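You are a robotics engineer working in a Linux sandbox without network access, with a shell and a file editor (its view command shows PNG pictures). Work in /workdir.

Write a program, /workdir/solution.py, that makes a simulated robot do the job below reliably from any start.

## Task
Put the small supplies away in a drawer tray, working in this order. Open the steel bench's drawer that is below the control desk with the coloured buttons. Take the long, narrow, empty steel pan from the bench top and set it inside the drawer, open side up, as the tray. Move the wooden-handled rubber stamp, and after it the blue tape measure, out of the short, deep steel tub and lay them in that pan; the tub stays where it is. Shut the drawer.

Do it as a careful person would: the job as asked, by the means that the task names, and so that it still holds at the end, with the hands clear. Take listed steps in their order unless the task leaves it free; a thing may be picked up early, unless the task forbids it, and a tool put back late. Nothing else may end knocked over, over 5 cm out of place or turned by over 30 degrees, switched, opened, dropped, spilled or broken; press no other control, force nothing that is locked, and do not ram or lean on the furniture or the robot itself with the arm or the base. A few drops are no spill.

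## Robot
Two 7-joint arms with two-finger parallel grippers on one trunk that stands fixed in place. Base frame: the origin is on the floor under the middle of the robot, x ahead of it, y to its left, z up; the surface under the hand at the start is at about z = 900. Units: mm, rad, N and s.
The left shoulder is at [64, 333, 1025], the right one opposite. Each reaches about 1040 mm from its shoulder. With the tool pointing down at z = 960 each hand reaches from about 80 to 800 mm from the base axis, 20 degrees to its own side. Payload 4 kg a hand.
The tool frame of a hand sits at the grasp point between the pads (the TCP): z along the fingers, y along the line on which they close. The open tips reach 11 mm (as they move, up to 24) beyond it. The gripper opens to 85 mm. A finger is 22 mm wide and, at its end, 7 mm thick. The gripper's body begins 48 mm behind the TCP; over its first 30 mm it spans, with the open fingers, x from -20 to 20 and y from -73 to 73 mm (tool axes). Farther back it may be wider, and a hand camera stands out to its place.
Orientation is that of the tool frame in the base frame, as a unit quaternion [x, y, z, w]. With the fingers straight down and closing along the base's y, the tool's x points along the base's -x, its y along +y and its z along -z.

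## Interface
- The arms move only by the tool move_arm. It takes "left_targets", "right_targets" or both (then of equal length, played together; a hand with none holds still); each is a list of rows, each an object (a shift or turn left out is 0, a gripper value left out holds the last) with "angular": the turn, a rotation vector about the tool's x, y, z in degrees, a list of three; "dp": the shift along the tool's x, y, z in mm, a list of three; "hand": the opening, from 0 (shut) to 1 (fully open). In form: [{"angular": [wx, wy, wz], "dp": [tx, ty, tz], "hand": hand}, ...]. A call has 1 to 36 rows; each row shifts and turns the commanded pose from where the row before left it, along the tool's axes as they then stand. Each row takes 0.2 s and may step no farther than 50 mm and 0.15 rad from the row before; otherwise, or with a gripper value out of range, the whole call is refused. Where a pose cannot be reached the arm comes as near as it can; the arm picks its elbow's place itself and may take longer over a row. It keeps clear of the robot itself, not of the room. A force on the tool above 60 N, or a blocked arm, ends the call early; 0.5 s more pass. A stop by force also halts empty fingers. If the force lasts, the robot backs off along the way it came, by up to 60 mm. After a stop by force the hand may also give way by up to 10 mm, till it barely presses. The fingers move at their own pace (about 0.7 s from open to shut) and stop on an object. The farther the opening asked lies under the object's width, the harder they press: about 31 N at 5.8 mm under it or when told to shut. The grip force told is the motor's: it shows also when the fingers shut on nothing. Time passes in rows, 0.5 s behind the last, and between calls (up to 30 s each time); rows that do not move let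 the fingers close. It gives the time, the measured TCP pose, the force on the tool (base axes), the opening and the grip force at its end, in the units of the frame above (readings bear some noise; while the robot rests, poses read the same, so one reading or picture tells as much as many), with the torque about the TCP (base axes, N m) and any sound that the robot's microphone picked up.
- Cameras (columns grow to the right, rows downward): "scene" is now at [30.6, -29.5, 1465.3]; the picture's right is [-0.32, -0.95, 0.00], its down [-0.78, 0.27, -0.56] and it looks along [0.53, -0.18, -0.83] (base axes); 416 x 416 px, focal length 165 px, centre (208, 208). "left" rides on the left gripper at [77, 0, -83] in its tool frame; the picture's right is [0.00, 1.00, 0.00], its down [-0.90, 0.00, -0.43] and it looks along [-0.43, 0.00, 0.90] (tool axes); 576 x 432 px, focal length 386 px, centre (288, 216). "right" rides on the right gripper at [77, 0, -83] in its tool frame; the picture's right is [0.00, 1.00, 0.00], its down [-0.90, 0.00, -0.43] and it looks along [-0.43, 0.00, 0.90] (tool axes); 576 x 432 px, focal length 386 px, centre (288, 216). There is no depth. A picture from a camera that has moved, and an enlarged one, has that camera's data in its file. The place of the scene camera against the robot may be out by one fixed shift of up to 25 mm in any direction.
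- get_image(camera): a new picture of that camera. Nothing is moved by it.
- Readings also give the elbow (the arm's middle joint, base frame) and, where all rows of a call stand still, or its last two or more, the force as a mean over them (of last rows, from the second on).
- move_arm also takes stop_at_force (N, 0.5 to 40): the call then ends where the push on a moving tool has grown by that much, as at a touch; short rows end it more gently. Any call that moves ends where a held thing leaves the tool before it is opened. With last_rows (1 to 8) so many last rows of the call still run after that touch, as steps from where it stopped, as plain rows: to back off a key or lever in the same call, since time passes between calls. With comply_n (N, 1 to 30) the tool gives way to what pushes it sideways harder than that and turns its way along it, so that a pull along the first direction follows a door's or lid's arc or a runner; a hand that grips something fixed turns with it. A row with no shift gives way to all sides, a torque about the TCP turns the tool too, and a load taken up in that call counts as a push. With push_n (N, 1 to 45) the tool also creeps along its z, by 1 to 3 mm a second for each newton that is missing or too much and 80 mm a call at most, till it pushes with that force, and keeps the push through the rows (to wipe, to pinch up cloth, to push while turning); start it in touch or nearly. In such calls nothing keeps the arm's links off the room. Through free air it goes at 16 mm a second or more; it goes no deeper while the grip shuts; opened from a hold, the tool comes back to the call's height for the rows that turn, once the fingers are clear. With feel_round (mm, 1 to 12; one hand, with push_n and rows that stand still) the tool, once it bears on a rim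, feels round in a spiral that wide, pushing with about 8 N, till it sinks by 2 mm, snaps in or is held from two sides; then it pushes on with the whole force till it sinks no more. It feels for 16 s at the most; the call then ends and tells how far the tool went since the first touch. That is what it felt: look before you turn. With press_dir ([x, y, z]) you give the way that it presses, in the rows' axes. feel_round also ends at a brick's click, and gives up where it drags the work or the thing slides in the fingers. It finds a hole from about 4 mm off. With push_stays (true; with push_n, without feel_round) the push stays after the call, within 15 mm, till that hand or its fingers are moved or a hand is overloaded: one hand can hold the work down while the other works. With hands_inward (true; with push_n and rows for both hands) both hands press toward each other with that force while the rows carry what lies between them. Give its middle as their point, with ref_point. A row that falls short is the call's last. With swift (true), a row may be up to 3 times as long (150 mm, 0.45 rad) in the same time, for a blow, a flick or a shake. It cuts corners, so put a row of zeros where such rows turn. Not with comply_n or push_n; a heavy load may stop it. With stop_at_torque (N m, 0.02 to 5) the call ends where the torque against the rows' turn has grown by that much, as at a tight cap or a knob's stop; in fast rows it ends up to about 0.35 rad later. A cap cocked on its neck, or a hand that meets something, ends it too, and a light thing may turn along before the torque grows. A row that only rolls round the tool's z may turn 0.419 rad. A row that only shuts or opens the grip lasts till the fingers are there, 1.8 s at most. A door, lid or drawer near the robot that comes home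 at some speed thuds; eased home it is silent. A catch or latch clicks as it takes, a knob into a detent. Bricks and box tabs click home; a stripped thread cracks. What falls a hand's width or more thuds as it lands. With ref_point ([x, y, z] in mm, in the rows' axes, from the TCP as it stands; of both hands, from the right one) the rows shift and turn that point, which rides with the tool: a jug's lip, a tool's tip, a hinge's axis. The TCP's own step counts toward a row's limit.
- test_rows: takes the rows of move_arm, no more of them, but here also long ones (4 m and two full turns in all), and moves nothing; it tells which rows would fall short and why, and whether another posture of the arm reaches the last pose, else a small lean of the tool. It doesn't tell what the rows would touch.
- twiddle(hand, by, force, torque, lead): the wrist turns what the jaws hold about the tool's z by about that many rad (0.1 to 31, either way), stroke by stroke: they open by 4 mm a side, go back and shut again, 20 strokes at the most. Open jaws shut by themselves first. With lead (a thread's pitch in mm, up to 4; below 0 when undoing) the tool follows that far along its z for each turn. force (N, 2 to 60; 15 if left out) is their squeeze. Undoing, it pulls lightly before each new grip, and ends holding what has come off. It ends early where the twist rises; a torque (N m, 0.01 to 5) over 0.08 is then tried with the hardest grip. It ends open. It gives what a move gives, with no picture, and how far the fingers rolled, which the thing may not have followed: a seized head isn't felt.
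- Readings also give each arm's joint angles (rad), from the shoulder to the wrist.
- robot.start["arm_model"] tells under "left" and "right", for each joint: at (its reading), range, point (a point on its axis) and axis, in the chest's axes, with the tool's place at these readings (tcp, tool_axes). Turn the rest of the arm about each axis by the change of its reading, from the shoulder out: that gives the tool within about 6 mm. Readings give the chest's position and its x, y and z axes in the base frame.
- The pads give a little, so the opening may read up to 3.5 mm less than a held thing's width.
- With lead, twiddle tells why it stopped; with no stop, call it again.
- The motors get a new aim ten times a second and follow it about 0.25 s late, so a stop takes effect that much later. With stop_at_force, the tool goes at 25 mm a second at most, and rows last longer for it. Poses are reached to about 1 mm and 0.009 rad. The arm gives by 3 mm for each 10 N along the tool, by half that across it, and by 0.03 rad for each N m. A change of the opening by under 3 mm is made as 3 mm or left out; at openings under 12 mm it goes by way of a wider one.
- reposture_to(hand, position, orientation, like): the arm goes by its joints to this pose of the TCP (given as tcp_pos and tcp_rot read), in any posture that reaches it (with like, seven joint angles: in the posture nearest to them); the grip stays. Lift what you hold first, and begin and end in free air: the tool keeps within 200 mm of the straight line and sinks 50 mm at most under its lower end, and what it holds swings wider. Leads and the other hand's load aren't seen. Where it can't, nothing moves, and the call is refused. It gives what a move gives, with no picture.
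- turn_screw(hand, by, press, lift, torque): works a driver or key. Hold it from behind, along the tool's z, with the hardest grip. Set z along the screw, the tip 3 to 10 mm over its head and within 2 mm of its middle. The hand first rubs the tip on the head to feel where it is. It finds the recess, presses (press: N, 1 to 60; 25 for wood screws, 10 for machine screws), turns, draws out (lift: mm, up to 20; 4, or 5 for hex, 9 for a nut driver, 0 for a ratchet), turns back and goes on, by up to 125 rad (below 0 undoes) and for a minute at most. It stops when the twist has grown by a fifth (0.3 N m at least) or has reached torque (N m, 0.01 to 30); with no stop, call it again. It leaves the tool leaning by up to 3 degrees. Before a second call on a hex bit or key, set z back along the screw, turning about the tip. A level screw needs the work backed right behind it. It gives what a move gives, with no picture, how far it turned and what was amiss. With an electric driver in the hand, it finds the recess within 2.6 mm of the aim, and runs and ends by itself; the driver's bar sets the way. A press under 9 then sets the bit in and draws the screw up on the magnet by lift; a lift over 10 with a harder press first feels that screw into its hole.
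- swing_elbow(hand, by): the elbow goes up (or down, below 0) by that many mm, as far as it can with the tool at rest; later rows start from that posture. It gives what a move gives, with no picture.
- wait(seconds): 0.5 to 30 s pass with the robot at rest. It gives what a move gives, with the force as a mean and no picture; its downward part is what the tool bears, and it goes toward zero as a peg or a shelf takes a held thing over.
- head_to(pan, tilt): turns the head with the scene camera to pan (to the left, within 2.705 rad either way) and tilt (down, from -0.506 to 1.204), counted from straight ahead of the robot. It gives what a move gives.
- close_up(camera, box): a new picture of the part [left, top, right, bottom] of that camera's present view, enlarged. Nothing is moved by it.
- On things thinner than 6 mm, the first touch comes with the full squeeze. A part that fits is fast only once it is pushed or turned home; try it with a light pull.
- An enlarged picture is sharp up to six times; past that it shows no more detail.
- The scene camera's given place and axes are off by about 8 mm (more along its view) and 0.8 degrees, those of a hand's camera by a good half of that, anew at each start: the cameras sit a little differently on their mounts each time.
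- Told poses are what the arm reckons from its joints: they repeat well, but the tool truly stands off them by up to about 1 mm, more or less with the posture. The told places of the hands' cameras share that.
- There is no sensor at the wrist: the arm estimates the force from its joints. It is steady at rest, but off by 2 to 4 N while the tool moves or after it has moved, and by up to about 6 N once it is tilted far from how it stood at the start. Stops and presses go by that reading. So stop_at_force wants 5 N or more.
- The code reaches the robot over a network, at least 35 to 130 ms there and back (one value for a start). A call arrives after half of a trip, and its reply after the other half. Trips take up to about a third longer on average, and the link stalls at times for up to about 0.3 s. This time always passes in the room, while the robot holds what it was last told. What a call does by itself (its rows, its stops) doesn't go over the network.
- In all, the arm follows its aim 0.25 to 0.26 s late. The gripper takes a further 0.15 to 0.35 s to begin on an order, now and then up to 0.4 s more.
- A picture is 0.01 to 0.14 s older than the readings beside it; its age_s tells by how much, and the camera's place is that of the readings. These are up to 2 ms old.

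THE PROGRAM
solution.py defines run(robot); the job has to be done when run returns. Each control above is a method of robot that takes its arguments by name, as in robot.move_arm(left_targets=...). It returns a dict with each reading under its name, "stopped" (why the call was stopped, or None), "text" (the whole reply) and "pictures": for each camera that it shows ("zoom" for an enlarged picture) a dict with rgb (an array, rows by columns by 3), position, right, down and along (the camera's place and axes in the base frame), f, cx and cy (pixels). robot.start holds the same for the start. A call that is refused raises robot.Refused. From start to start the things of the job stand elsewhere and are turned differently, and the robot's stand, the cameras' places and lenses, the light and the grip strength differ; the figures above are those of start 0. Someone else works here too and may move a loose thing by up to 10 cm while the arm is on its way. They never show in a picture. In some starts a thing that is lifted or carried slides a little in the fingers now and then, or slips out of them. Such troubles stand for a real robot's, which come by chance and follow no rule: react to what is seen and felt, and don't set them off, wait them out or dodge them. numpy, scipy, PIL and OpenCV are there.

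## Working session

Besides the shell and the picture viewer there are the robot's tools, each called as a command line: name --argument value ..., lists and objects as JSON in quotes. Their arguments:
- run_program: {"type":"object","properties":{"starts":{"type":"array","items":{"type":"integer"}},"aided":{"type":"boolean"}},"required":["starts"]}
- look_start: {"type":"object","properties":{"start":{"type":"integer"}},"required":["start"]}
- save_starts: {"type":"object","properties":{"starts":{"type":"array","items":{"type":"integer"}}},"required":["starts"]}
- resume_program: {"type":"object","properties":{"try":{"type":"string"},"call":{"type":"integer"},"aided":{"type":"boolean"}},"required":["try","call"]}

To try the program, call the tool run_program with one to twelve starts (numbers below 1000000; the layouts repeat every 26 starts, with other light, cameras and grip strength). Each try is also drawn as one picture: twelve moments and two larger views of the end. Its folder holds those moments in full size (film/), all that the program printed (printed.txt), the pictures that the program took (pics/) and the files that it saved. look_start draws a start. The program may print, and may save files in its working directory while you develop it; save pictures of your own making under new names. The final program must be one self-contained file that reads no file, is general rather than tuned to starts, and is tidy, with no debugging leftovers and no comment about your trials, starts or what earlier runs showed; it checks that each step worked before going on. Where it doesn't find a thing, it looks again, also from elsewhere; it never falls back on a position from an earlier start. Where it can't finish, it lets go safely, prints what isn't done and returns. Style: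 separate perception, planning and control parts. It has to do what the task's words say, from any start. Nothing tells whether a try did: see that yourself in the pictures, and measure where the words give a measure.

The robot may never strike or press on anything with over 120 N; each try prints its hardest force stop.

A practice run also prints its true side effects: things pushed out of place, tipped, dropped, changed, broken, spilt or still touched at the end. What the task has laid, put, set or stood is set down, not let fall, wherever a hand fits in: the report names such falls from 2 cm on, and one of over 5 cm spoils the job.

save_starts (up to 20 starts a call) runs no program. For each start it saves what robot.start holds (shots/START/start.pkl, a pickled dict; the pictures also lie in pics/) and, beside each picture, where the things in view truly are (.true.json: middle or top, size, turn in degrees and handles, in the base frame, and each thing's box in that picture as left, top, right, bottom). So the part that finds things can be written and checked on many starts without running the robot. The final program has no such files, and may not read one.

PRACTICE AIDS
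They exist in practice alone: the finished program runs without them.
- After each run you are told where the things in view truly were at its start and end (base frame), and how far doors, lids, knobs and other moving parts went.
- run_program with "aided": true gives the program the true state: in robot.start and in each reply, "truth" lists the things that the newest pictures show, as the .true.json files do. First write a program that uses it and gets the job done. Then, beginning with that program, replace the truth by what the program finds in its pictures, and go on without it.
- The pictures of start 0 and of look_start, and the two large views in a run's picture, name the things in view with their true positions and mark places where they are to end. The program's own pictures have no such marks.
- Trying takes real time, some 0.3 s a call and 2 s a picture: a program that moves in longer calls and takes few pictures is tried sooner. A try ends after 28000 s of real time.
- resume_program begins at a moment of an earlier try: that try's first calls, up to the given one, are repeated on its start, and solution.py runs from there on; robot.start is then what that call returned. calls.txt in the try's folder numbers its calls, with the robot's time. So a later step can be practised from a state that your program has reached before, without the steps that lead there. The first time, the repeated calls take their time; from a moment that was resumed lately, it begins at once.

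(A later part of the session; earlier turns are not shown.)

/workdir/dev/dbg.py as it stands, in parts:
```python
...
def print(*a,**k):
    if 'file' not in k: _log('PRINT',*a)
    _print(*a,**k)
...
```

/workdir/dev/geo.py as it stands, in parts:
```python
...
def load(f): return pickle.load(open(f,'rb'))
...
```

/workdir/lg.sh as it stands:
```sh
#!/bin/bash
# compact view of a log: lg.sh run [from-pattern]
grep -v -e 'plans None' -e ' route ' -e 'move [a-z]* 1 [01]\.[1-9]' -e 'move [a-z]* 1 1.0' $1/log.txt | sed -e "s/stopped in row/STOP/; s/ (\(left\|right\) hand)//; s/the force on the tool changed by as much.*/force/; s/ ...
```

run_program --starts '[2624,2613,2,20,6,8,12,14,23,5]' --aided true

```text
start 2624: the program ran to its end; ended at 349 s after 164 calls; force stops 0; side effects: none; picture: runs/029_start2624/film.png
truly, at the start (base frame, mm): stationery drawer middle [697.0, -316.0, 771.0], slid to 0.0 (shut 0.0, open 380.0); small steel pan middle [410.0, -518.0, 932.0], turned -166.0 degrees; rubber stamp middle [838.0, -173.0, 943.0], turned -135.0 degrees; small pan top [410.0, -518.0, 904.0], turned -166.0 degrees; front flap of the packing case middle [539.0, -688.0, 1141.0], turned to 100.0 degrees (shut 0.0, open 125.0)
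truly, at the end (base frame, mm): stationery drawer middle [697.0, -316.0, 771.0], slid to -0.0 (shut 0.0, open 380.0); small steel pan middle [733.0, -259.0, 767.0], turned -135.0 degrees; rubber stamp middle [775.0, -218.0, 778.0], turned -131.0 degrees; tape measure middle [696.0, -298.0, 772.0], turned -135.0 degrees; front flap of the packing case middle [539.0, -688.0, 1141.0], turned to 100.0 degrees (shut 0.0, open 125.0)
truly, parts that move: stationery drawer slides from 0 (shut) to 380 (open) mm: 0 at the start, 0 to 328.4 on the way, -0 at the end; front flap of the packing case turns from 0 (shut) to 125 (open) degrees: 100 at the start, 100 to 100 on the way, 100 at the end; reset button slides from 0 (shut) to 5 (open) mm: -0 at the start, -0 to -0 on the way, -0 at the end; left flap of the packing case turns from 0 (shut) to 125 (open) degrees: 100 at the start, 100 to 100 on the way, 100 at the end; emergency stop slides from 0 (shut) to 9 (open) mm: 0 at the start, 0 to 0 on the way, 0 at the end; count zero button slides from 0 (shut) to 5 (open) mm: -0 at the start, -0 to -0 on the way, -0 at the end; right flap of the packing case turns from 0 (shut) to 125 (open) degrees: 100 at the start, 100 to 100 on the way, 100 at the end; stop button slides from 0 (shut) to 5 (open) mm: -0 at the start, -0 to -0 on the way, -0 at the end
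wall 524s cpu 74s pics 32

start 2613: the program ran to its end; ended at 360 s after 170 calls; force stops 0; side effects: none; picture: runs/029_start2613/film.png
truly, at the start (base frame, mm): stationery drawer middle [733.0, -280.0, 771.0], slid to 0.0 (shut 0.0, open 380.0); small steel pan middle [600.0, -404.0, 932.0], turned -112.0 degrees; rubber stamp middle [873.0, -138.0, 943.0], turned -135.0 degrees; small pan top [600.0, -404.0, 904.0], turned -112.0 degrees; tape measure middle [824.0, -88.0, 937.0], turned -135.0 degrees
truly, at the end (base frame, mm): stationery drawer middle [733.0, -280.0, 771.0], slid to -0.0 (shut 0.0, open 380.0); small steel pan middle [839.0, -277.0, 767.0], turned -134.0 degrees; rubber stamp middle [877.0, -235.0, 778.0], turned -144.0 degrees; tape measure middle [804.0, -317.0, 772.0], turned 136.0 degrees; front flap of the packing case middle [575.0, -652.0, 1141.0], turned to 100.0 degrees (shut 0.0, open 125.0)
truly, parts that move: stationery drawer slides from 0 (shut) to 380 (open) mm: 0 at the start, 0 to 336.1 on the way, -0 at the end; front flap of the packing case turns from 0 (shut) to 125 (open) degrees: 100 at the start, 100 to 100 on the way, 100 at the end; right flap of the packing case turns from 0 (shut) to 125 (open) degrees: 100 at the start, 100 to 100 on the way, 100 at the end; left flap of the packing case turns from 0 (shut) to 125 (open) degrees: 100 at the start, 100 to 100 on the way, 100 at the end; emergency stop slides from 0 (shut) to 9 (open) mm: 0 at the start, 0 to 0 on the way, 0 at the end; count zero button slides from 0 (shut) to 5 (open) mm: -0 at the start, -0 to -0 on the way, -0 at the end; jog button slides from 0 (shut) to 5 (open) mm: -0 at the start, -0 to -0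 on the way, -0 at the end; reset button slides from 0 (shut) to 5 (open) mm: -0 at the start, -0 to -0 on the way, -0 at the end
wall 532s cpu 69s pics 32

start 2: the program ran to its end; ended at 366 s after 167 calls; force stops 0; side effects: none; picture: runs/029_start2/film.png
truly, at the start (base frame, mm): stationery drawer middle [662.0, -209.0, 771.0], slid to 0.0 (shut 0.0, open 380.0); small steel pan middle [612.0, -254.0, 932.0], turned -153.0 degrees; rubber stamp middle [803.0, -67.0, 943.0], turned -135.0 degrees; small pan top [612.0, -254.0, 904.0], turned -153.0 degrees; tape measure middle [753.0, -18.0, 937.0], turned -135.0 degrees; front flap of the packing case middle [504.0, -582.0, 1141.0], turned to 100.0 degrees (shut 0.0, open 125.0)
truly, at the end (base frame, mm): stationery drawer middle [662.0, -209.0, 771.0], slid to -0.0 (shut 0.0, open 380.0); small steel pan middle [708.0, -144.0, 767.0], turned -135.0 degrees; rubber stamp middle [750.0, -101.0, 778.0], turned -133.0 degrees; tape measure middle [672.0, -182.0, 772.0], turned -135.0 degrees; front flap of the packing case middle [504.0, -582.0, 1141.0], turned to 100.0 degrees (shut 0.0, open 125.0); right flap of the packing case middle [504.0, -818.0, 1137.0], turned to 100.0 degrees (shut 0.0, open 125.0)
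truly, parts that move: stationery drawer slides from 0 (shut) to 380 (open) mm: 0 at the start, 0 to 281.6 on the way, -0 at the end; front flap of the packing case turns from 0 (shut) to 125 (open) degrees: 100 at the start, 100 to 100 on the way, 100 at the end; right flap of the packing case turns from 0 (shut) to 125 (open) degrees: 100 at the start, 100 to 100 on the way, 100 at the end; left flap of the packing case turns from 0 (shut) to 125 (open) degrees: 100 at the start, 100 to 100 on the way, 100 at the end; reset button slides from 0 (shut) to 5 (open) mm: -0 at the start, -0 to -0 on the way, -0 at the end; jog button slides from 0 (shut) to 5 (open) mm: -0 at the start, -0 to -0 on the way, -0 at the end; stop button slides from 0 (shut) to 5 (open) mm: -0 at the start, -0 to -0 on the way, -0 at the end; count zero button slides from 0 (shut) to 5 (open) mm: -0 at the start, -0 to -0 on the way, -0 at the end
wall 539s cpu 83s pics 33

start 20: the program ran to its end; ended at 361 s after 160 calls; force stops 0; side effects: none; picture: runs/029_start20/film.png
truly, at the start (base frame, mm): stationery drawer middle [810.0, 132.0, 771.0], slid to 0.0 (shut 0.0, open 380.0); small steel pan middle [834.0, 64.0, 932.0], turned -28.0 degrees; rubber stamp middle [668.0, 273.0, 943.0], turned -45.0 degrees; small pan top [834.0, 64.0, 904.0], turned -28.0 degrees; tape measure middle [619.0, 223.0, 937.0], turned -45.0 degrees; scrap tub middle [643.0, 248.0, 940.0], turned -45.0 degrees
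truly, at the end (base frame, mm): stationery drawer middle [810.0, 132.0, 771.0], slid to -0.0 (shut 0.0, open 380.0); small steel pan middle [815.0, 229.0, 767.0], turned -46.0 degrees; rubber stamp middle [777.0, 266.0, 778.0], turned -47.0 degrees; tape measure middle [850.0, 192.0, 772.0], turned -46.0 degrees
truly, parts that move: stationery drawer slides from 0 (shut) to 380 (open) mm: 0 at the start, 0 to 334.1 on the way, -0 at the end; start button slides from 0 (shut) to 5 (open) mm: -0 at the start, -0 to -0 on the way, -0 at the end; stop button slides from 0 (shut) to 5 (open) mm: -0 at the start, -0 to -0 on the way, -0 at the end; reset button slides from 0 (shut) to 5 (open) mm: -0 at the start, -0 to -0 on the way, -0 at the end; speed dial turns from 0 (shut) to 100 (open) degrees: 50 at the start, 50 to 50 on the way, 50 at the end; jog button slides from 0 (shut) to 5 (open) mm: -0 at the start, -0 to -0 on the way, -0 at the end; front flap of the packing case turns from 0 (shut) to 125 (open) degrees: 100 at the start, 100 to 100 on the way, 100 at the end; left flap of the packing case turns from 0 (shut) to 125 (open) degrees: 100 at the start, 100 to 100 on the way, 100 at the end
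wall 586s cpu 97s pics 34

start 6: the program ran to its end; ended at 359 s after 164 calls; force stops 0; side effects: none; picture: runs/029_start6/film.png
truly, at the start (base frame, mm): stationery drawer middle [740.0, 132.0, 771.0], slid to 0.0 (shut 0.0, open 380.0); small steel pan middle [779.0, 132.0, 932.0], turned -140.0 degrees; rubber stamp middle [598.0, 272.0, 943.0], turned -45.0 degrees; small pan top [779.0, 132.0, 904.0], turned -140.0 degrees; tape measure middle [548.0, 223.0, 937.0], turned -45.0 degrees; scrap tub middle [573.0, 247.0, 940.0], turned -45.0 degrees
truly, at the end (base frame, mm): stationery drawer middle [740.0, 132.0, 771.0], slid to -0.0 (shut 0.0, open 380.0); small steel pan middle [676.0, 174.0, 767.0], turned 135.0 degrees; rubber stamp middle [638.0, 211.0, 778.0], turned -45.0 degrees; tape measure middle [714.0, 138.0, 772.0], turned 0.0 degrees
truly, parts that move: stationery drawer slides from 0 (shut) to 380 (open) mm: 0 at the start, 0 to 336.5 on the way, -0 at the end; stop button slides from 0 (shut) to 5 (open) mm: -0 at the start, -0 to -0 on the way, -0 at the end; start button slides from 0 (shut) to 5 (open) mm: -0 at the start, -0 to -0 on the way, -0 at the end; reset button slides from 0 (shut) to 5 (open) mm: -0 at the start, -0 to -0 on the way, -0 at the end; jog button slides from 0 (shut) to 5 (open) mm: -0 at the start, -0 to -0 on the way, -0 at the end; speed dial turns from 0 (shut) to 100 (open) degrees: 50 at the start, 50 to 50 on the way, 50 at the end; pitch dial turns from 0 (shut) to 100 (open) degrees: 100 at the start, 100 to 100 on the way, 100 at the end; count zero button slides from 0 (shut) to 5 (open) mm: -0 at the start, -0 to -0 on the way, -0 at the end
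Trying again, as the pan is not where it was.
solution.py:1900: RuntimeWarning: invalid value encountered in arccos
  _log('plans',getattr(handled,'name',handled),len(strokes),len(r),p.side,f'cost {p.cost:.2f} ({s.cost:.2f})',_r(p.posture,2),'grip',_r(g[:3,3],0),f'tilt {np.degrees(np.arccos(-g[2,2])):.0f} w {s.width}','end',_r(s.poses[s.release][:3,3],0),f'gap {self.hand_gap(s,handled,12):.1f}',f'{_tm.process_time()-t:.1f}s')
wall 513s cpu 70s pics 32

start 8: the program ran to its end; ended at 399 s after 186 calls; force stops 0; side effects: none; picture: runs/029_start8/film.png
truly, at the start (base frame, mm): stationery drawer middle [697.0, -245.0, 771.0], slid to 0.0 (shut 0.0, open 380.0); small steel pan middle [715.0, -327.0, 932.0], turned 155.0 degrees; rubber stamp middle [838.0, -102.0, 943.0], turned -135.0 degrees; small pan top [715.0, -327.0, 904.0], turned 155.0 degrees; tape measure middle [788.0, -53.0, 937.0], turned -135.0 degrees; front flap of the packing case middle [540.0, -617.0, 1141.0], turned to 100.0 degrees (shut 0.0, open 125.0)
truly, at the end (base frame, mm): stationery drawer middle [697.0, -245.0, 771.0], slid to 0.0 (shut 0.0, open 380.0); small steel pan middle [736.0, -185.0, 767.0], turned -135.0 degrees; rubber stamp middle [776.0, -143.0, 778.0], turned -133.0 degrees; tape measure middle [700.0, -221.0, 772.0], turned -135.0 degrees; front flap of the packing case middle [540.0, -617.0, 1141.0], turned to 100.0 degrees (shut 0.0, open 125.0)
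truly, parts that move: stationery drawer slides from 0 (shut) to 380 (open) mm: 0 at the start, 0 to 328.1 on the way, 0 at the end; front flap of the packing case turns from 0 (shut) to 125 (open) degrees: 100 at the start, 100 to 100 on the way, 100 at the end; right flap of the packing case turns from 0 (shut) to 125 (open) degrees: 100 at the start, 100 to 100 on the way, 100 at the end; left flap of the packing case turns from 0 (shut) to 125 (open) degrees: 100 at the start, 100 to 100 on the way, 100 at the end; emergency stop slides from 0 (shut) to 9 (open) mm: 0 at the start, 0 to 0 on the way, 0 at the end; count zero button slides from 0 (shut) to 5 (open) mm: -0 at the start, -0 to -0 on the way, -0 at the end; jog button slides from 0 (shut) to 5 (open) mm: -0 at the start, -0 to -0 on the way, -0 at the end; reset button slides from 0 (shut) to 5 (open) mm: -0 at the start, -0 to -0 on the way, -0 at the end
Trying again, as the hand met something on its way to the pan.
wall 575s cpu 80s pics 35

start 12: the program ran to its end; ended at 370 s after 172 calls; force stops 0; side effects: none; picture: runs/029_start12/film.png
truly, at the start (base frame, mm): stationery drawer middle [697.0, -245.0, 771.0], slid to 0.0 (shut 0.0, open 380.0); small steel pan middle [700.0, -303.0, 932.0], turned 137.0 degrees; rubber stamp middle [838.0, -102.0, 943.0], turned -135.0 degrees; small pan top [700.0, -303.0, 904.0], turned 137.0 degrees; tape measure middle [788.0, -53.0, 937.0], turned -135.0 degrees; scrap tub middle [813.0, -78.0, 940.0], turned -135.0 degrees
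truly, at the end (base frame, mm): stationery drawer middle [697.0, -245.0, 771.0], slid to -0.0 (shut 0.0, open 380.0); small steel pan middle [733.0, -185.0, 767.0], turned -134.0 degrees; rubber stamp middle [773.0, -143.0, 778.0], turned -130.0 degrees; tape measure middle [698.0, -222.0, 772.0], turned -134.0 degrees; front flap of the packing case middle [540.0, -617.0, 1141.0], turned to 100.0 degrees (shut 0.0, open 125.0)
truly, parts that move: stationery drawer slides from 0 (shut) to 380 (open) mm: 0 at the start, 0 to 330.2 on the way, -0 at the end; front flap of the packing case turns from 0 (shut) to 125 (open) degrees: 100 at the start, 100 to 100 on the way, 100 at the end; right flap of the packing case turns from 0 (shut) to 125 (open) degrees: 100 at the start, 100 to 100 on the way, 100 at the end; left flap of the packing case turns from 0 (shut) to 125 (open) degrees: 100 at the start, 100 to 100 on the way, 100 at the end; emergency stop slides from 0 (shut) to 9 (open) mm: 0 at the start, 0 to 0 on the way, 0 at the end; count zero button slides from 0 (shut) to 5 (open) mm: -0 at the start, -0 to -0 on the way, -0 at the end; jog button slides from 0 (shut) to 5 (open) mm: -0 at the start, -0 to -0 on the way, -0 at the end; reset button slides from 0 (shut) to 5 (open) mm: -0 at the start, -0 to -0 on the way, -0 at the end
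wall 574s cpu 76s pics 33

start 14: the program ran to its end; ended at 358 s after 169 calls; force stops 0; side effects: none; picture: runs/029_start14/film.png
truly, at the start (base frame, mm): stationery drawer middle [662.0, -280.0, 771.0], slid to 0.0 (shut 0.0, open 380.0); small steel pan middle [585.0, -272.0, 932.0], turned -33.0 degrees; rubber stamp middle [803.0, -138.0, 943.0], turned -135.0 degrees; small pan top [585.0, -272.0, 904.0], turned -33.0 degrees; tape measure middle [753.0, -88.0, 937.0], turned -135.0 degrees; scrap tub middle [778.0, -113.0, 940.0], turned -135.0 degrees; front flap of the packing case middle [504.0, -652.0, 1141.0], turned to 100.0 degrees (shut 0.0, open 125.0)
truly, at the end (base frame, mm): stationery drawer middle [662.0, -280.0, 771.0], slid to 0.0 (shut 0.0, open 380.0); small steel pan middle [711.0, -206.0, 767.0], turned 45.0 degrees; rubber stamp middle [748.0, -169.0, 778.0], turned -130.0 degrees; tape measure middle [674.0, -241.0, 772.0], turned -135.0 degrees; front flap of the packing case middle [504.0, -652.0, 1141.0], turned to 100.0 degrees (shut 0.0, open 125.0)
truly, parts that move: stationery drawer slides from 0 (shut) to 380 (open) mm: 0 at the start, 0 to 277.2 on the way, 0 at the end; front flap of the packing case turns from 0 (shut) to 125 (open) degrees: 100 at the start, 100 to 100 on the way, 100 at the end; left flap of the packing case turns from 0 (shut) to 125 (open) degrees: 100 at the start, 100 to 100 on the way, 100 at the end; reset button slides from 0 (shut) to 5 (open) mm: -0 at the start, -0 to -0 on the way, -0 at the end; jog button slides from 0 (shut) to 5 (open) mm: -0 at the start, -0 to -0 on the way, -0 at the end; stop button slides from 0 (shut) to 5 (open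) mm: -0 at the start, -0 to -0 on the way, -0 at the end; emergency stop slides from 0 (shut) to 9 (open) mm: 0 at the start, 0 to 0 on the way, 0 at the end; count zero button slides from 0 (shut) to 5 (open) mm: -0 at the start, -0 to -0 on the way, -0 at the end
wall 544s cpu 72s pics 34

start 23: the program ran to its end; ended at 411 s after 189 calls; force stops 0; side effects: none; picture: runs/029_start23/film.png
truly, at the start (base frame, mm): stationery drawer middle [662.0, -280.0, 771.0], slid to 0.0 (shut 0.0, open 380.0); small steel pan middle [603.0, -319.0, 932.0], turned 118.0 degrees; rubber stamp middle [803.0, -138.0, 943.0], turned -135.0 degrees; small pan top [603.0, -319.0, 904.0], turned 118.0 degrees; tape measure middle [753.0, -88.0, 937.0], turned -135.0 degrees; front flap of the packing case middle [504.0, -652.0, 1141.0], turned to 100.0 degrees (shut 0.0, open 125.0); scrap tub middle [778.0, -113.0, 940.0], turned -135.0 degrees
truly, at the end (base frame, mm): stationery drawer middle [662.0, -280.0, 771.0], slid to 0.0 (shut 0.0, open 380.0); small steel pan middle [712.0, -206.0, 767.0], turned -135.0 degrees; rubber stamp middle [749.0, -168.0, 778.0], turned -134.0 degrees; tape measure middle [677.0, -245.0, 772.0], turned 135.0 degrees; front flap of the packing case middle [504.0, -652.0, 1141.0], turned to 100.0 degrees (shut 0.0, open 125.0)
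truly, parts that move: stationery drawer slides from 0 (shut) to 380 (open) mm: 0 at the start, 0 to 279.2 on the way, 0 at the end; front flap of the packing case turns from 0 (shut) to 125 (open) degrees: 100 at the start, 100 to 100 on the way, 100 at the end; left flap of the packing case turns from 0 (shut) to 125 (open) degrees: 100 at the start, 100 to 100 on the way, 100 at the end; reset button slides from 0 (shut) to 5 (open) mm: -0 at the start, -0 to -0 on the way, -0 at the end; jog button slides from 0 (shut) to 5 (open) mm: -0 at the start, -0 to -0 on the way, -0 at the end; stop button slides from 0 (shut) to 5 (open) mm: -0 at the start, -0 to -0 on the way, -0 at the end; emergency stop slides from 0 (shut) to 9 (open) mm: 0 at the start, 0 to 0 on the way, 0 at the end; count zero button slides from 0 (shut) to 5 (open) mm: -0 at the start, -0 to -0 on the way, -0 at the end
Trying again, as the stamp is not where it was.
wall 571s cpu 86s pics 38

start 5: the program ran to its end; ended at 472 s after 219 calls; force stops 0; side effects: none; picture: runs/029_start5/film.png
truly, at the start (base frame, mm): stationery drawer middle [627.0, -245.0, 771.0], slid to 0.0 (shut 0.0, open 380.0); small steel pan middle [687.0, -361.0, 932.0], turned -64.0 degrees; rubber stamp middle [767.0, -103.0, 943.0], turned -135.0 degrees; small pan top [687.0, -361.0, 904.0], turned -64.0 degrees; tape measure middle [718.0, -53.0, 937.0], turned -135.0 degrees; front flap of the packing case middle [469.0, -617.0, 1141.0], turned to 100.0 degrees (shut 0.0, open 125.0)
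truly, at the end (base frame, mm): stationery drawer middle [627.0, -245.0, 771.0], slid to -0.0 (shut 0.0, open 380.0); small steel pan middle [650.0, -178.0, 767.0], turned 45.0 degrees; rubber stamp middle [687.0, -142.0, 778.0], turned -135.0 degrees; tape measure middle [614.0, -215.0, 772.0], turned -135.0 degrees; front flap of the packing case middle [469.0, -617.0, 1141.0], turned to 100.0 degrees (shut 0.0, open 125.0); right flap of the packing case middle [469.0, -854.0, 1137.0], turned to 100.0 degrees (shut 0.0, open 125.0)
truly, parts that move: stationery drawer slides from 0 (shut) to 380 (open) mm: 0 at the start, 0 to 227.2 on the way, -0 at the end; front flap of the packing case turns from 0 (shut) to 125 (open) degrees: 100 at the start, 100 to 100 on the way, 100 at the end; right flap of the packing case turns from 0 (shut) to 125 (open) degrees: 100 at the start, 100 to 100 on the way, 100 at the end; left flap of the packing case turns from 0 (shut) to 125 (open) degrees: 100 at the start, 100 to 100 on the way, 100 at the end; reset button slides from 0 (shut) to 5 (open) mm: -0 at the start, -0 to -0 on the way, -0 at the end; stop button slides from 0 (shut) to 5 (open) mm: -0 at the start, -0 to -0 on the way, -0 at the end; jog button slides from 0 (shut) to 5 (open) mm: -0 at the start, -0 to -0 on the way, -0 at the end; count zero button slides from 0 (shut) to 5 (open) mm: -0 at the start, -0 to -0 on the way, -0 at the end
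Trying again, as the pan could not be set down.
wall 685s cpu 98s pics 39
```

```bash
cd /workdir && cat > tubs.py <<'E'
import pickle,glob,sys
for d in sorted(glob.glob(f'runs/{sys.argv[1]}_*')):
    seq=[]
    for f in sorted(glob.glob(d+'/p*.pkl')):
        t=pickle.load(open(f,'rb'))['truth'].get('scrap tub')
        if t and (not seq or (t['centre'][:2],t['yaw'])!=seq[-1][1:]): seq.append((f[-7:-4],t['centre'][:2],t['yaw']))
    print(d[5:],seq)
E
python3 tubs.py 029; for s in 8 5; do echo == $s; ./lg.sh runs/029_start$s 190 | sed -n '/plans pan/,/plans stamp/p' | grep -v 'find ' | head -48; done; echo == 23;  ./lg.sh runs/029_start23 190 | grep -B8 -A8 'PRINT'
```

```text
029_start12 [('p00', [813.0, -78.0], -135.0)]
029_start14 [('p00', [778.0, -113.0], -135.0)]
029_start2 [('p05', [778.0, -42.0], -135.0)]
029_start20 [('p00', [643.0, 248.0], -45.0)]
029_start23 [('p00', [778.0, -113.0], -135.0)]
029_start2613 [('p04', [849.0, -113.0], -135.0)]
029_start2624 [('p04', [813.0, -148.0], -135.0), ('p23', [813.0, -149.0], -135.0)]
029_start5 [('p05', [742.0, -78.0], -135.0)]
029_start6 [('p00', [573.0, 247.0], -45.0)]
029_start8 [('p05', [813.0, -78.0], -135.0)]
== 8
[  91.2 #46] plans pan 1488 20 right cost 2.46 (1.63) grip [609.0, -278.0, 937.0] tilt 18 w 13.0 end [421.0, -35.0, 772.0] gap 7.9 2.2s
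[ 103.2 #52] outline pan [10] score 0.89 [715.5, -326.3, 900.0] err [0.5, 0.7, 0.5] yaw 0.0 tilt 0/0 0.3s
[ 103.2 #52] outline pan [10] score 0.90 [715.5, -326.3, 900.0] err [0.5, 0.7, 0.5] yaw 0.0 tilt 0/0 0.5s
[ 106.7 #53]   move right 2  {sf: 9} tcp [593.3, -270.7, 993.9] F [0.4, 1.7, 2.4] w 50.5 STOP 2: force
[ 107.9 #54]   move right 3  tcp [593.3, -270.8, 1027.7] F [-1.5, 2.5, -0.4] w 50.5  
[ 107.9 #54] PRINT Trying again, as the hand met something on its way to the pan.
[ 118.7 #60] outline pan [11] score 0.93 [692.6, -274.4, 900.0] err [-0.4, 0.6, -0.5] yaw -0.4 tilt 0/0 1.5s
[ 118.7 #60] plans pan 1488 20 right cost 2.42 (1.62) grip [587.0, -227.0, 937.0] tilt 18 w 13.0 end [421.0, -35.0, 772.0] gap 7.9 2.3s
[ 134.2 #67] outline pan [12] score 0.92 [693.4, -273.0, 900.0] err [0.4, 2.0, -0.5] yaw -0.3 tilt 0/0 0.3s
[ 134.2 #67] outline pan [12] score 0.92 [693.5, -272.9, 900.0] err [0.5, 2.1, -0.5] yaw -0.3 tilt 0/0 0.4s
[ 137.3 #68]   move right 2  {sf: 9} tcp [571.0, -219.5, 988.8] F [1.3, 2.1, 2.0] w 50.5  
[ 137.3 #69] outline pan [13] score 0.87 [693.7, -272.6, 900.0] err [0.7, 2.4, -0.5] yaw 0.0 tilt 0/0 0.3s
[ 137.3 #69] outline pan [13] score 0.85 [693.4, -273.2, 900.0] err [0.4, 1.8, -0.5] yaw -0.4 tilt 0/0 0.5s
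[ 140.9 #70]   move right 2  {sf: 9} tcp [586.4, -226.2, 936.1] F [0.4, 1.8, 1.1] w 50.5  
[ 142.5 #71]   move right 1 0.0 tcp [586.7, -226.3, 936.6] F [-1.3, 2.5, 3.6] w 13.2 g 21.0  
[ 144.9 #72]   move right 9  tcp [586.2, -226.6, 1033.8] F [-0.3, 2.8, -4.7] w 13.2  
[ 146.7 #73]   move right 6  tcp [512.9, -165.0, 1033.6] F [-0.4, 0.9, -4.4] w 13.2  
[ 148.4 #74]   move right 6  tcp [458.6, -103.5, 1033.4] F [-0.3, 1.9, -5.4] w 13.2  
[ 150.2 #75]   move right 6  tcp [421.4, -34.9, 1033.8] F [-0.4, 2.2, -5.0] w 13.2  
[ 161.7 #76]   move right 10  {sf: 7} tcp [421.3, -34.6, 771.7] F [-0.1, 2.1, -3.9] w 13.2 STOP 10: force
[ 165.0 #78]   move right 7  tcp [412.3, -44.0, 864.9] F [0.1, 1.5, -0.4] w 33.2  
[ 170.7 #82] outline pan [14] score 0.93 [502.7, 47.0, 735.0] err [-0.3, 0.0, -0.5] yaw 0.0 tilt 0/0 1.5s
[ 176.3 #85] outline tub [15] score 0.93 [812.9, -77.5, 900.0] err [-0.1, 0.5, 0.0] yaw 0.0 tilt 0/0 1.1s
[ 179.9 #87] plans stamp 3600 19 right cost 2.40 (1.25) grip [841.0, -102.0, 961.0] tilt 28 w 31.0 end [543.0, 85.0, 796.0] gap 7.4 1.7s
== 5
[  85.9 #45] plans pan 504 6 right cost 7.61 (2.97) grip [634.0, -256.0, 937.0] tilt 23 w 13.0 end [406.0, -98.0, 772.0] gap 5.9 1.6s
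[  85.9 #45] plans pan 5124 16 right cost 1.29 (0.75) grip [634.0, -256.0, 937.0] tilt 18 w 13.0 end [440.0, -459.0, 937.0] gap 7.9 1.9s
[  97.1 #50] outline pan [10] score 0.89 [684.1, -361.8, 900.0] err [-2.9, -0.8, 0.5] yaw 0.1 tilt 0/0 0.2s
[  97.1 #50] outline pan [10] score 0.89 [684.1, -361.8, 900.0] err [-2.9, -0.8, 0.5] yaw 0.1 tilt 0/0 0.5s
[ 100.2 #51]   move right 2  {sf: 9} tcp [626.5, -239.9, 988.6] F [0.2, 0.3, 0.1] w 50.0  
[ 100.2 #52] outline pan [11] score 0.89 [684.7, -362.1, 900.0] err [-2.3, -1.1, 0.5] yaw 0.1 tilt 0/0 0.3s
[ 100.2 #52] outline pan [11] score 0.89 [685.4, -361.6, 900.0] err [-1.6, -0.6, 0.5] yaw 0.6 tilt 0/0 0.4s
[ 103.8 #53]   move right 2  {sf: 9} tcp [634.0, -255.6, 935.7] F [-0.5, 0.0, 0.8] w 50.0  
[ 105.4 #54]   move right 1 0.0 tcp [634.1, -255.3, 936.9] F [-0.4, -0.7, 0.4] w 13.3 g 25.0  
[ 106.6 #55]   move right 3  tcp [633.8, -255.0, 971.6] F [-1.2, -1.2, -5.4] w 13.3  
[ 108.8 #56]   move right 8  tcp [528.1, -311.1, 971.2] F [0.0, 2.2, -5.9] w 13.3  
[ 111.0 #57]   move right 8  tcp [461.4, -388.8, 971.4] F [-1.2, 1.6, -3.2] w 13.3  
[ 113.2 #58]   move right 8  tcp [439.6, -459.5, 973.7] F [-1.4, 4.7, 2.7] w 16.3  
[ 114.2 #59]   move right 2  {sf: 7} tcp [439.1, -459.9, 973.8] F [-3.7, 1.6, -1.0] w 16.3 STOP 1: force
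[ 115.2 #60]   move right 2  {sf: 12} tcp [439.4, -460.0, 973.9] F [-4.1, 1.1, -1.8] w 16.3 STOP 1: force
[ 116.0 #61]   move right 1 0.0 tcp [440.1, -460.0, 974.8] F [-4.0, 1.5, -1.6] w 16.3 g 29.0  
[ 123.4 #62]   move right 34  tcp [633.8, -255.5, 967.0] F [-4.0, -1.4, 3.3] w 16.3  
[ 124.5 #63]   move right 2  {sf: 7} tcp [633.8, -255.6, 966.9] F [-2.0, -0.6, -1.5] w 16.3 STOP 1: force
[ 125.8 #64]   move right 2  {sf: 12} tcp [634.6, -254.6, 966.8] F [-2.6, -0.9, -2.0] w 16.3 STOP 1: force
[ 128.6 #66]   move right 5  tcp [627.8, -240.8, 1029.4] F [-1.0, 0.2, -2.3] w 32.9  
[ 128.6 #66] PRINT Trying again, as the pan could not be set down.
[ 134.5 #70] outline pan [12] score 0.85 [684.4, -368.4, 900.0] err [-1.6, 1.6, -0.5] yaw -0.0 tilt 0/0 1.5s
[ 134.5 #70] plans pan 504 6 right cost 7.44 (3.42) grip [634.0, -264.0, 937.0] tilt 23 w 13.0 end [417.0, -87.0, 772.0] gap 5.9 1.6s
[ 134.5 #70] plans pan 5124 16 right cost 1.31 (0.75) grip [634.0, -264.0, 937.0] tilt 18 w 13.0 end [440.0, -459.0, 937.0] gap 7.9 1.9s
[ 145.7 #75] outline pan [13] score 0.89 [683.8, -369.7, 900.0] err [-2.2, 0.3, -0.5] yaw -0.2 tilt 0/0 0.2s
[ 145.7 #75] outline pan [13] score 0.89 [683.8, -369.7, 900.0] err [-2.2, 0.3, -0.5] yaw -0.2 tilt 0/0 0.4s
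[ 148.7 #76]   move right 2  {sf: 9} tcp [626.0, -249.0, 988.7] F [1.5, 1.1, 0.1] w 50.0  
[ 148.7 #77] outline pan [14] score 0.88 [684.3, -370.3, 900.0] err [-1.7, -0.3, -0.5] yaw 0.0 tilt 0/0 0.3s
[ 148.7 #77] outline pan [14] score 0.88 [684.0, -370.3, 900.0] err [-2.0, -0.3, -0.5] yaw -0.0 tilt 0/0 0.5s
[ 152.3 #78]   move right 2  {sf: 9} tcp [633.2, -264.7, 936.1] F [-1.1, 0.2, 1.0] w 50.0  
[ 154.1 #79]   move right 1 0.0 tcp [633.7, -263.9, 936.6] F [-0.7, -0.4, 0.4] w 13.3 g 25.3  
[ 155.5 #80]   move right 3  tcp [633.4, -265.0, 971.8] F [0.2, -0.1, -5.9] w 13.3  
[ 157.7 #81]   move right 8  tcp [527.2, -316.9, 971.9] F [-0.1, 0.1, -3.2] w 13.3  
[ 161.0 #82]   move right 8  tcp [461.5, -391.9, 971.3] F [-2.4, 0.7, -4.4] w 13.3  
[ 163.2 #83]   move right 8  tcp [440.5, -459.8, 971.8] F [-2.4, 1.8, -5.3] w 13.3  
[ 165.6 #84]   move right 2  {sf: 7} tcp [440.5, -459.0, 936.5] F [-1.3, 0.8, -2.6] w 13.3 STOP 2: force
[ 169.7 #86]   move right 8  tcp [429.5, -469.7, 1029.4] F [-2.0, 1.9, -1.0] w 33.3  
[ 178.7 #91] outline pan [15] score 0.84 [520.6, -377.1, 900.0] err [-2.4, -0.1, -0.5] yaw -0.1 tilt 0/0 1.4s
[ 178.7 #91] plans pan 1404 9 right cost 5.81 (1.10) grip [438.0, -459.0, 937.0] tilt 23 w 13.0 end [406.0, -98.0, 772.0] gap 4.8 4.1s
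[ 191.5 #95]   reposture right [-2.395, -0.03, -1.759, 2.005, -0.396, 0.864, 0.021] None
[ 191.5 #97] outline pan [16] score 0.94 [521.5, -375.1, 900.0] err [-1.5, 1.9, -0.5] yaw -0.1 tilt 0/0 0.3s
[ 191.5 #97] outline pan [16] score 0.93 [521.3, -374.9, 900.0] err [-1.7, 2.1, -0.5] yaw -0.0 tilt 0/0 0.4s
[ 194.6 #98]   move right 2  {sf: 9} tcp [416.1, -461.1, 986.9] F [-2.9, 2.2, 0.4] w 50.3  
[ 194.6 #99] outline pan [17] score 0.86 [521.4, -375.4, 900.0] err [-1.6, 1.6, -0.5] yaw 0.2 tilt 0/0 0.2s
[ 194.6 #99] outline pan [17] score 0.86 [521.3, -375.3, 900.0] err [-1.7, 1.7, -0.5] yaw 0.2 tilt 0/0 0.3s
[ 198.1 #100]   move right 2  {sf: 9} tcp [437.8, -459.3, 936.1] F [-0.1, 0.4, -0.1] w 50.3  
[ 199.7 #101]   move right 1 0.0 tcp [437.5, -459.4, 936.5] F [-0.7, 0.5, 0.5] w 13.7 g 25.2  
[ 201.0 #102]   move right 3  tcp [438.4, -459.4, 971.0] F [-0.4, 1.7, -4.4] w 13.7  
== 23
[ 135.4 #66] find stamp [13] score 0.64 [801.9, -139.7, 942.5] err [-1.1, -1.7, -0.5] yaw -0.2 tilt 0/0 1.0s
[ 138.9 #68] find stamp [13, 14] score 0.71 [802.9, -137.7, 928.5] err [-0.1, 0.3, -14.5] yaw -0.8 tilt 0/0 1.7s
[ 138.9 #68] find tape measure [13, 14] score 0.59 [752.9, -87.7, 937.0] err [-0.1, 0.3, 0.0] yaw -0.4 tilt 0/1 2.3s
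[ 138.9 #68] plans stamp 3600 20 right cost 1.94 (1.18) grip [806.0, -138.0, 947.0] tilt 24 w 31.0 end [555.0, 26.0, 796.0] gap 9.0 1.5s
[ 154.0 #74] follow stamp [15] score 0.79 [-1.5, 5.0, 0.0] err [-1.6, 5.3, -14.5] yaw 2.0 tilt 0/0
[ 156.4 #75]   move right 2  {sf: 9} tcp [784.2, -134.5, 997.3] F [0.6, 2.2, 0.4] w 47.2  
[ 156.4 #76] follow stamp [16] score 0.77 [-0.5, 7.0, 0.0] err [-0.6, 7.3, -14.5] yaw 0.6 tilt 0/0
[ 157.9 #77]   move right 4  tcp [783.7, -133.9, 1037.0] F [-0.6, -0.1, 1.6] w 47.2  
[ 157.9 #77] PRINT Trying again, as the stamp is not where it was.
[ 163.0 #81] outline pan [17] score 0.90 [514.0, -7.5, 735.0] err [-0.0, 1.5, -0.5] yaw 0.2 tilt 0/0 1.5s
[ 170.2 #84] outline tub [18] score 0.93 [777.0, -112.7, 900.0] err [-1.0, 0.3, 0.0] yaw -0.1 tilt 0/0 1.2s
[ 170.2 #84] find stamp [18] score 0.66 [801.0, -137.2, 942.5] err [-2.0, 0.8, -0.5] yaw -2.9 tilt 0/0 1.3s
[ 174.4 #86] find stamp [18, 19] score 0.68 [801.5, -137.7, 942.5] err [-1.5, 0.3, -0.5] yaw -0.6 tilt 0/0 2.3s
[ 174.4 #86] find tape measure [18, 19] score 0.64 [752.0, -87.7, 937.0] err [-1.0, 0.3, 0.0] yaw 1.0 tilt 0/1 2.7s
[ 174.4 #86] plans stamp 3600 20 right cost 1.57 (1.36) grip [805.0, -139.0, 961.0] tilt 29 w 31.0 end [554.0, 28.0, 796.0] gap 9.2 1.5s
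[ 187.8 #91] follow stamp [20] score 0.73 [0.0, 1.0, 0.0] err [-1.5, 1.3, -0.5] yaw -0.6 tilt 0/0
[ 190.2 #92]   move right 2  {sf: 9} tcp [779.5, -130.1, 1008.8] F [-0.3, -0.8, 1.8] w 47.2  
```

View /workdir/runs/029_start5/film.png

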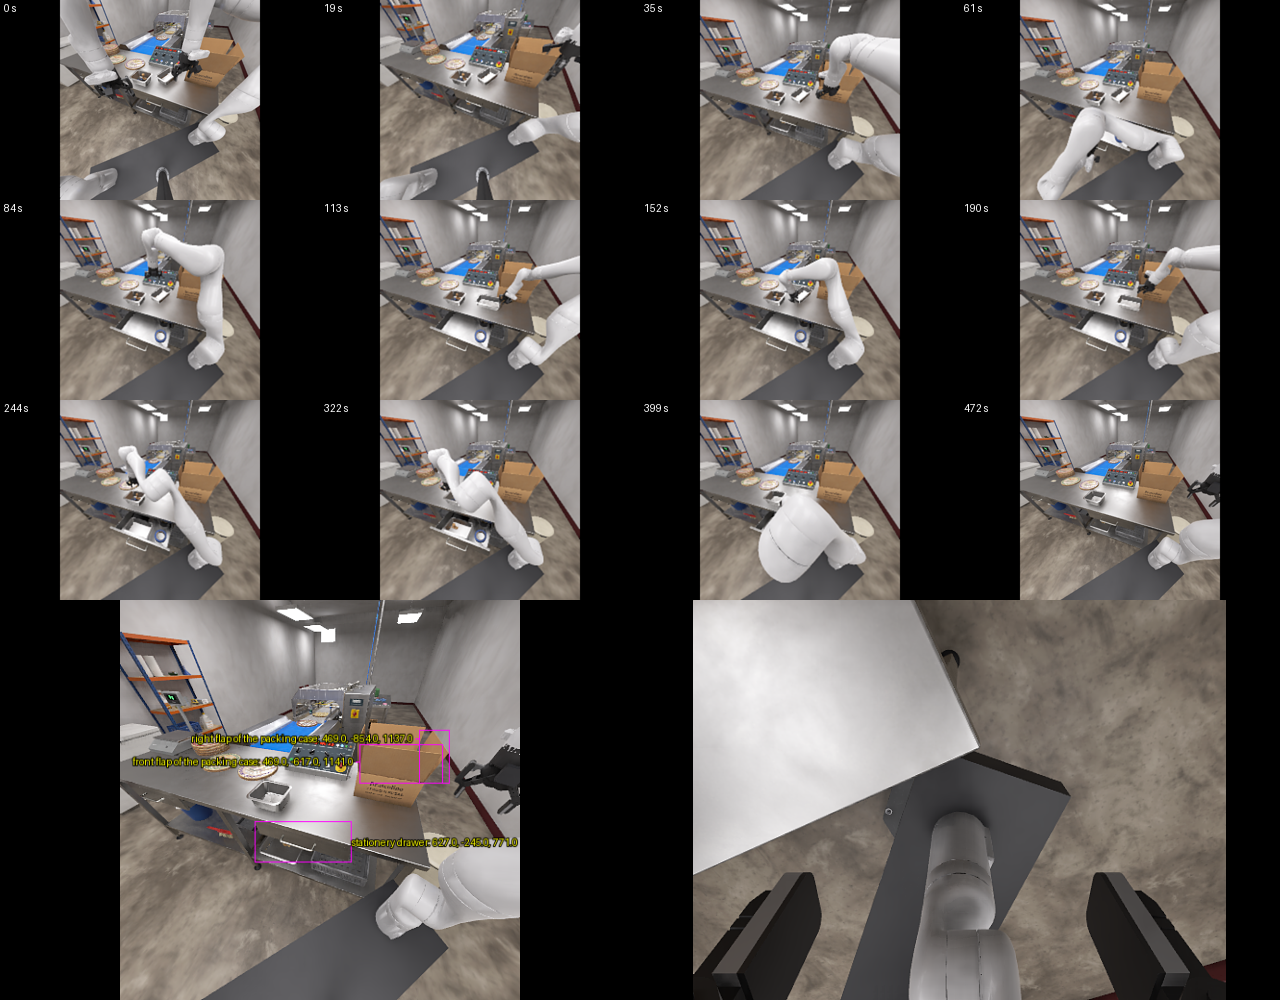

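```bash
cd /workdir && ls runs/029_start5/film; python3 - <<'E'
import re,glob
# widths and set-down heights for all pan carries
for f in sorted(glob.glob('runs/0[12]*/log.txt')):
    L=open(f).read().split('\n')
    for i,l in enumerate(L):
        if 'plans pan' in l and 'end' in l:
            endz=float(re.search(r'end \[[^,]*, [^,]*, ([0-9.]*)\]',l).group(1)); ws=[];z=None
            for m in L[i+1:]:
                if 'plans ' in m and 'plans None' not in m: break
                r=re.search(r'tcp \[[^,]*, [^,]*, ([0-9.]*)\].* w ([0-9.]+)',m)
                if r and float(r.group(2))<25: ws.append(float(r.group(2)))
                if r and "'stop_at_force'" in m and float(r.group(2))<25: z=float(r.group(1))
            if ws and (max(ws)-min(ws)>0.8 or (z and abs(z-endz)>4)): print(f[5:-8],ws,z and round(z-endz,1))
E
```

```text
00_0s.png
01_19s.png
02_35s.png
03_61s.png
04_84s.png
05_113s.png
06_152s.png
07_190s.png
08_244s.png
09_322s.png
10_399s.png
11_472s.png
011_start1 [13.3, 13.3, 14.3, 17.1] 17.5
013_start4 [13.2, 13.2, 16.4, 16.4, 15.2, 17.6, 18.4] 16.4
013_start5 [13.3, 14.8, 14.8, 14.8, 14.8, 17.0, 17.0] 14.0
013_start5 [13.7, 13.7, 15.2, 14.8, 14.8, 15.2, 17.0] 12.2
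017_start16 [13.3, 13.3, 15.1, 15.1, 14.8, 17.2, 17.2] 14.7
017_start4 [13.2, 15.2, 14.8, 14.4, 14.4, 17.2, 17.2] 13.9
019_start37 [13.3, 13.3, 0.0, 0.0, 0.0] None
019_start40 [13.3, 13.7, 0.0, 0.0, 0.0] None
019_start41 [13.6, 13.6, 0.0, 0.0, 0.0] None
019_start46 [14.4, 14.8, 0.0, 0.0, 0.0] None
019_start48 [13.3, 13.3, 0.0, 0.0, 0.0] None
019_start56 [13.2, 13.2, 0.0, 0.0, 0.0] None
021_start48 [13.7, 14.8, 14.8, 14.8, 14.8, 16.0, 15.6, 15.2, 15.2, 15.2] 179.1
026_start19 [13.7, 13.7, 14.8, 14.8, 14.8, 16.8, 16.8] 12.4
026_start5 [13.3, 13.3, 13.3, 13.3, 16.3, 17.8, 16.6] 13.6
029_start5 [13.3, 13.3, 13.3, 13.3, 16.3, 16.3, 16.3, 16.3, 16.3, 16.3, 16.3] 29.8
```

```bash
cd /workdir && python3 - <<'E'
import cv2,numpy as np
a=cv2.imread('runs/029_start5/film/05_113s.png'); b=cv2.imread('runs/029_start5/film/07_190s.png'); print(a.shape)
s=a.shape[0]/200
f=lambda im: cv2.resize(im[int(75*s):int(125*s),int(85*s):int(150*s)],None,fx=9/s,fy=9/s,interpolation=cv2.INTER_CUBIC)
cv2.imwrite('view_a.png',np.hstack([f(a),f(b)]))
E
./lg.sh runs/021_start48 170 | sed -n '/plans pan/,/plans stamp/p' | grep -v 'find ' | head -30;  ./lg.sh runs/026_start5 170 | sed -n '/plans pan/,/plans stamp/p' | grep -v 'find ' | head -20
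```

```text
(400, 640, 3)
[  88.7 #45] plans pan 2160 18 right cost 1.39 (0.57) grip [489.0, -137.0, 937.0] tilt 18 w 13.0 end [419.0, -29.0, 772.0] gap 8.2 0.9s
[ 100.8 #51] outline pan [10] score 0.86 [569.0, -223.5, 900.0] err [2.0, 1.5, 0.5] yaw -0.1 tilt 0/0 0.4s
[ 103.6 #52]   move right 2  {sf: 9} tcp [478.1, -124.0, 988.7] F [-0.4, -0.7, 0.8] w 50.3  
[ 103.6 #53] outline pan [11] score 0.88 [568.2, -224.1, 900.0] err [1.2, 0.9, 0.5] yaw -1.1 tilt 0/0 0.4s
[ 106.9 #54]   move right 2  {sf: 9} tcp [489.6, -137.1, 936.1] F [0.4, -1.5, 0.9] w 50.3  
[ 108.7 #55]   move right 1 0.0 tcp [489.0, -136.8, 936.6] F [0.7, -1.5, 3.3] w 13.3 g 31.0  
[ 109.9 #56]   move right 3  tcp [489.3, -137.1, 971.2] F [-0.9, -1.0, -4.6] w 13.3  
[ 112.0 #57]   move right 7  tcp [434.0, -97.6, 970.7] F [2.1, -1.4, -3.3] w 13.3  
[ 114.0 #58]   move right 7  tcp [409.9, -67.3, 971.5] F [0.4, -1.6, -5.9] w 13.3  
[ 116.0 #59]   move right 7  tcp [419.2, -29.5, 971.1] F [-2.0, -1.3, -3.7] w 13.3  
[ 124.9 #60]   move right 7  {sf: 7} tcp [417.6, -29.0, 771.8] F [-1.1, -1.6, 3.2] w 13.3 STOP 7: force
[ 128.6 #62]   move right 7  tcp [411.8, -39.5, 864.9] F [-1.0, -0.5, 0.3] w 33.1  
[ 134.3 #66] outline pan [12] score 0.81 [583.8, 1.9, 735.0] err [-0.2, -0.1, -0.5] yaw -0.4 tilt 0/0 1.2s
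[ 134.3 #66] plans pan 1368 20 right cost 4.49 (1.10) grip [501.0, -80.0, 772.0] tilt 23 w 13.0 end [443.0, -54.0, 772.0] gap 3.2 1.4s
[ 146.8 #72] outline pan [13] score 0.79 [586.4, 0.6, 735.0] err [2.4, -1.4, -0.5] yaw -0.4 tilt 0/0 0.4s
[ 149.6 #73]   move right 2  {sf: 9} tcp [479.4, -81.9, 821.6] F [0.2, -1.0, 1.3] w 50.3  
[ 149.6 #74] outline pan [14] score 0.79 [585.8, 1.5, 735.0] err [1.8, -0.5, -0.5] yaw 0.4 tilt 0/0 0.4s
[ 153.0 #75]   move right 2  {sf: 9} tcp [501.1, -79.6, 771.3] F [0.0, -3.7, 2.0] w 50.3  
[ 154.6 #76]   move right 1 0.0 tcp [501.0, -80.3, 771.6] F [-1.1, -0.9, 0.9] w 13.7 g 31.8  
[ 158.6 #77]   move right 17  tcp [501.5, -80.3, 972.0] F [0.5, -2.7, -5.5] w 14.8  
[ 159.6 #78]   move right 2  tcp [483.2, -71.8, 971.1] F [-0.3, -3.8, -4.3] w 14.8  
[ 160.6 #79]   move right 2  tcp [463.1, -63.5, 971.1] F [2.0, -0.2, -4.7] w 14.8  
[ 161.7 #80]   move right 2  tcp [444.1, -54.5, 971.2] F [1.4, -1.1, -4.3] w 14.8  
[ 168.9 #81]   move right 7  {sf: 7} tcp [444.4, -55.5, 818.1] F [2.6, -2.9, -1.4] w 16.0 STOP 6: force
[ 170.0 #82]   move right 2  {sf: 12} tcp [444.3, -55.7, 818.1] F [2.7, -3.3, -0.3] w 15.6 STOP 1: force
[ 174.0 #83]   move right 17  tcp [503.1, -73.7, 971.1] F [-1.1, -1.7, -4.3] w 15.2  
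[ 175.8 #84]   move right 7  {sf: 7} tcp [502.4, -74.8, 953.5] F [-2.1, -1.5, -3.4] w 15.2 STOP 1: force
[ 177.1 #85]   move right 7  {sf: 12} tcp [502.0, -73.0, 951.1] F [-0.2, 0.5, -1.8] w 15.2 STOP 1: force
[ 181.3 #87]   move right 12  tcp [477.6, -84.4, 862.2] F [-0.1, -2.4, -1.7] w 33.5  
[ 181.3 #87] PRINT Trying again, as the pan could not be set down.
[  83.0 #45] plans pan 504 6 right cost 7.60 (3.42) grip [634.0, -256.0, 937.0] tilt 23 w 13.0 end [416.0, -87.0, 772.0] gap 5.9 1.2s
[  83.0 #45] plans pan 5124 16 right cost 1.32 (0.74) grip [634.0, -256.0, 937.0] tilt 18 w 13.0 end [439.0, -460.0, 937.0] gap 7.9 1.2s
[  92.5 #50] outline pan [10] score 0.90 [684.3, -361.7, 900.0] err [-2.7, -0.7, 0.5] yaw 0.1 tilt 0/0 0.3s
[  95.2 #51]   move right 2  {sf: 9} tcp [626.4, -240.5, 988.3] F [0.3, -1.3, -0.4] w 50.0  
[  95.2 #52] outline pan [11] score 0.87 [685.2, -361.7, 900.0] err [-1.8, -0.7, 0.5] yaw 0.5 tilt 0/0 0.3s
[  98.4 #53]   move right 2  {sf: 9} tcp [634.5, -255.9, 936.8] F [-1.7, -1.4, -0.1] w 50.0  
[ 100.0 #54]   move right 1 0.0 tcp [634.0, -255.4, 936.9] F [0.0, -1.0, -0.6] w 13.3 g 25.5  
[ 101.1 #55]   move right 3  tcp [633.7, -255.2, 971.3] F [-1.1, -0.5, -6.2] w 13.3  
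[ 103.5 #56]   move right 8  tcp [526.5, -312.3, 971.7] F [-0.2, 0.2, -5.5] w 13.3  
[ 105.9 #57]   move right 8  tcp [459.7, -389.5, 971.8] F [-0.8, 0.6, -4.7] w 13.3  
[ 108.1 #58]   move right 8  tcp [438.3, -460.3, 972.6] F [-0.8, -0.3, -1.6] w 16.3  
[ 109.9 #59]   move right 2  {sf: 7} tcp [438.4, -459.3, 951.4] F [-2.8, -0.6, 0.8] w 17.8 STOP 2: force
[ 111.0 #60]   move right 1  {sf: 12} tcp [438.1, -459.8, 950.6] F [-2.3, -0.3, -1.8] w 16.6 STOP 1: force
[ 114.3 #62]   move right 7  tcp [429.1, -470.3, 1030.1] F [-3.6, 0.2, -0.2] w 32.9  
[ 122.8 #67] outline pan [12] score 0.83 [531.1, -387.0, 900.0] err [-1.9, -1.0, 0.5] yaw 0.1 tilt 0/0 1.0s
[ 122.8 #67] plans pan 1368 11 right cost 5.27 (1.55) grip [449.0, -469.0, 937.0] tilt 23 w 13.0 end [416.0, -87.0, 772.0] gap 5.9 2.6s
[ 134.4 #71]   reposture right [-0.628, 0.033, -0.283, 1.817, -0.168, 1.1, 0.086] None
[ 137.2 #72]   reposture right [-0.728, 0.021, -0.171, 1.99, -0.325, 0.833, -0.082] None
[ 137.2 #74] outline pan [13] score 0.94 [531.5, -384.8, 900.0] err [-1.5, 1.2, 0.5] yaw 0.0 tilt 0/0 0.3s
[ 140.0 #75]   move right 2  {sf: 9} tcp [427.6, -471.1, 987.3] F [-1.9, 0.8, 0.7] w 50.0  
```

View /workdir/view_a.png

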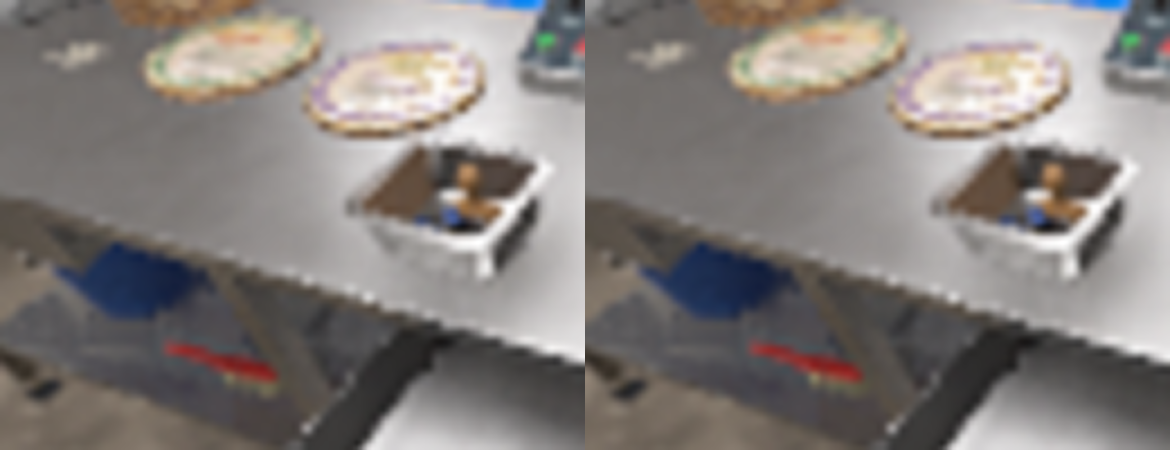

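```bash
cd /workdir && python3 - <<'E'
import cv2,numpy as np
a=cv2.imread('runs/029_start5/film/05_113s.png'); b=cv2.imread('runs/029_start5/film/07_190s.png')
f=lambda im: cv2.resize(im[165:245,295:405],None,fx=5,fy=5,interpolation=cv2.INTER_CUBIC)
cv2.imwrite('view_a.png',np.hstack([f(a),f(b)]))
E
```

```text
(no output)
```

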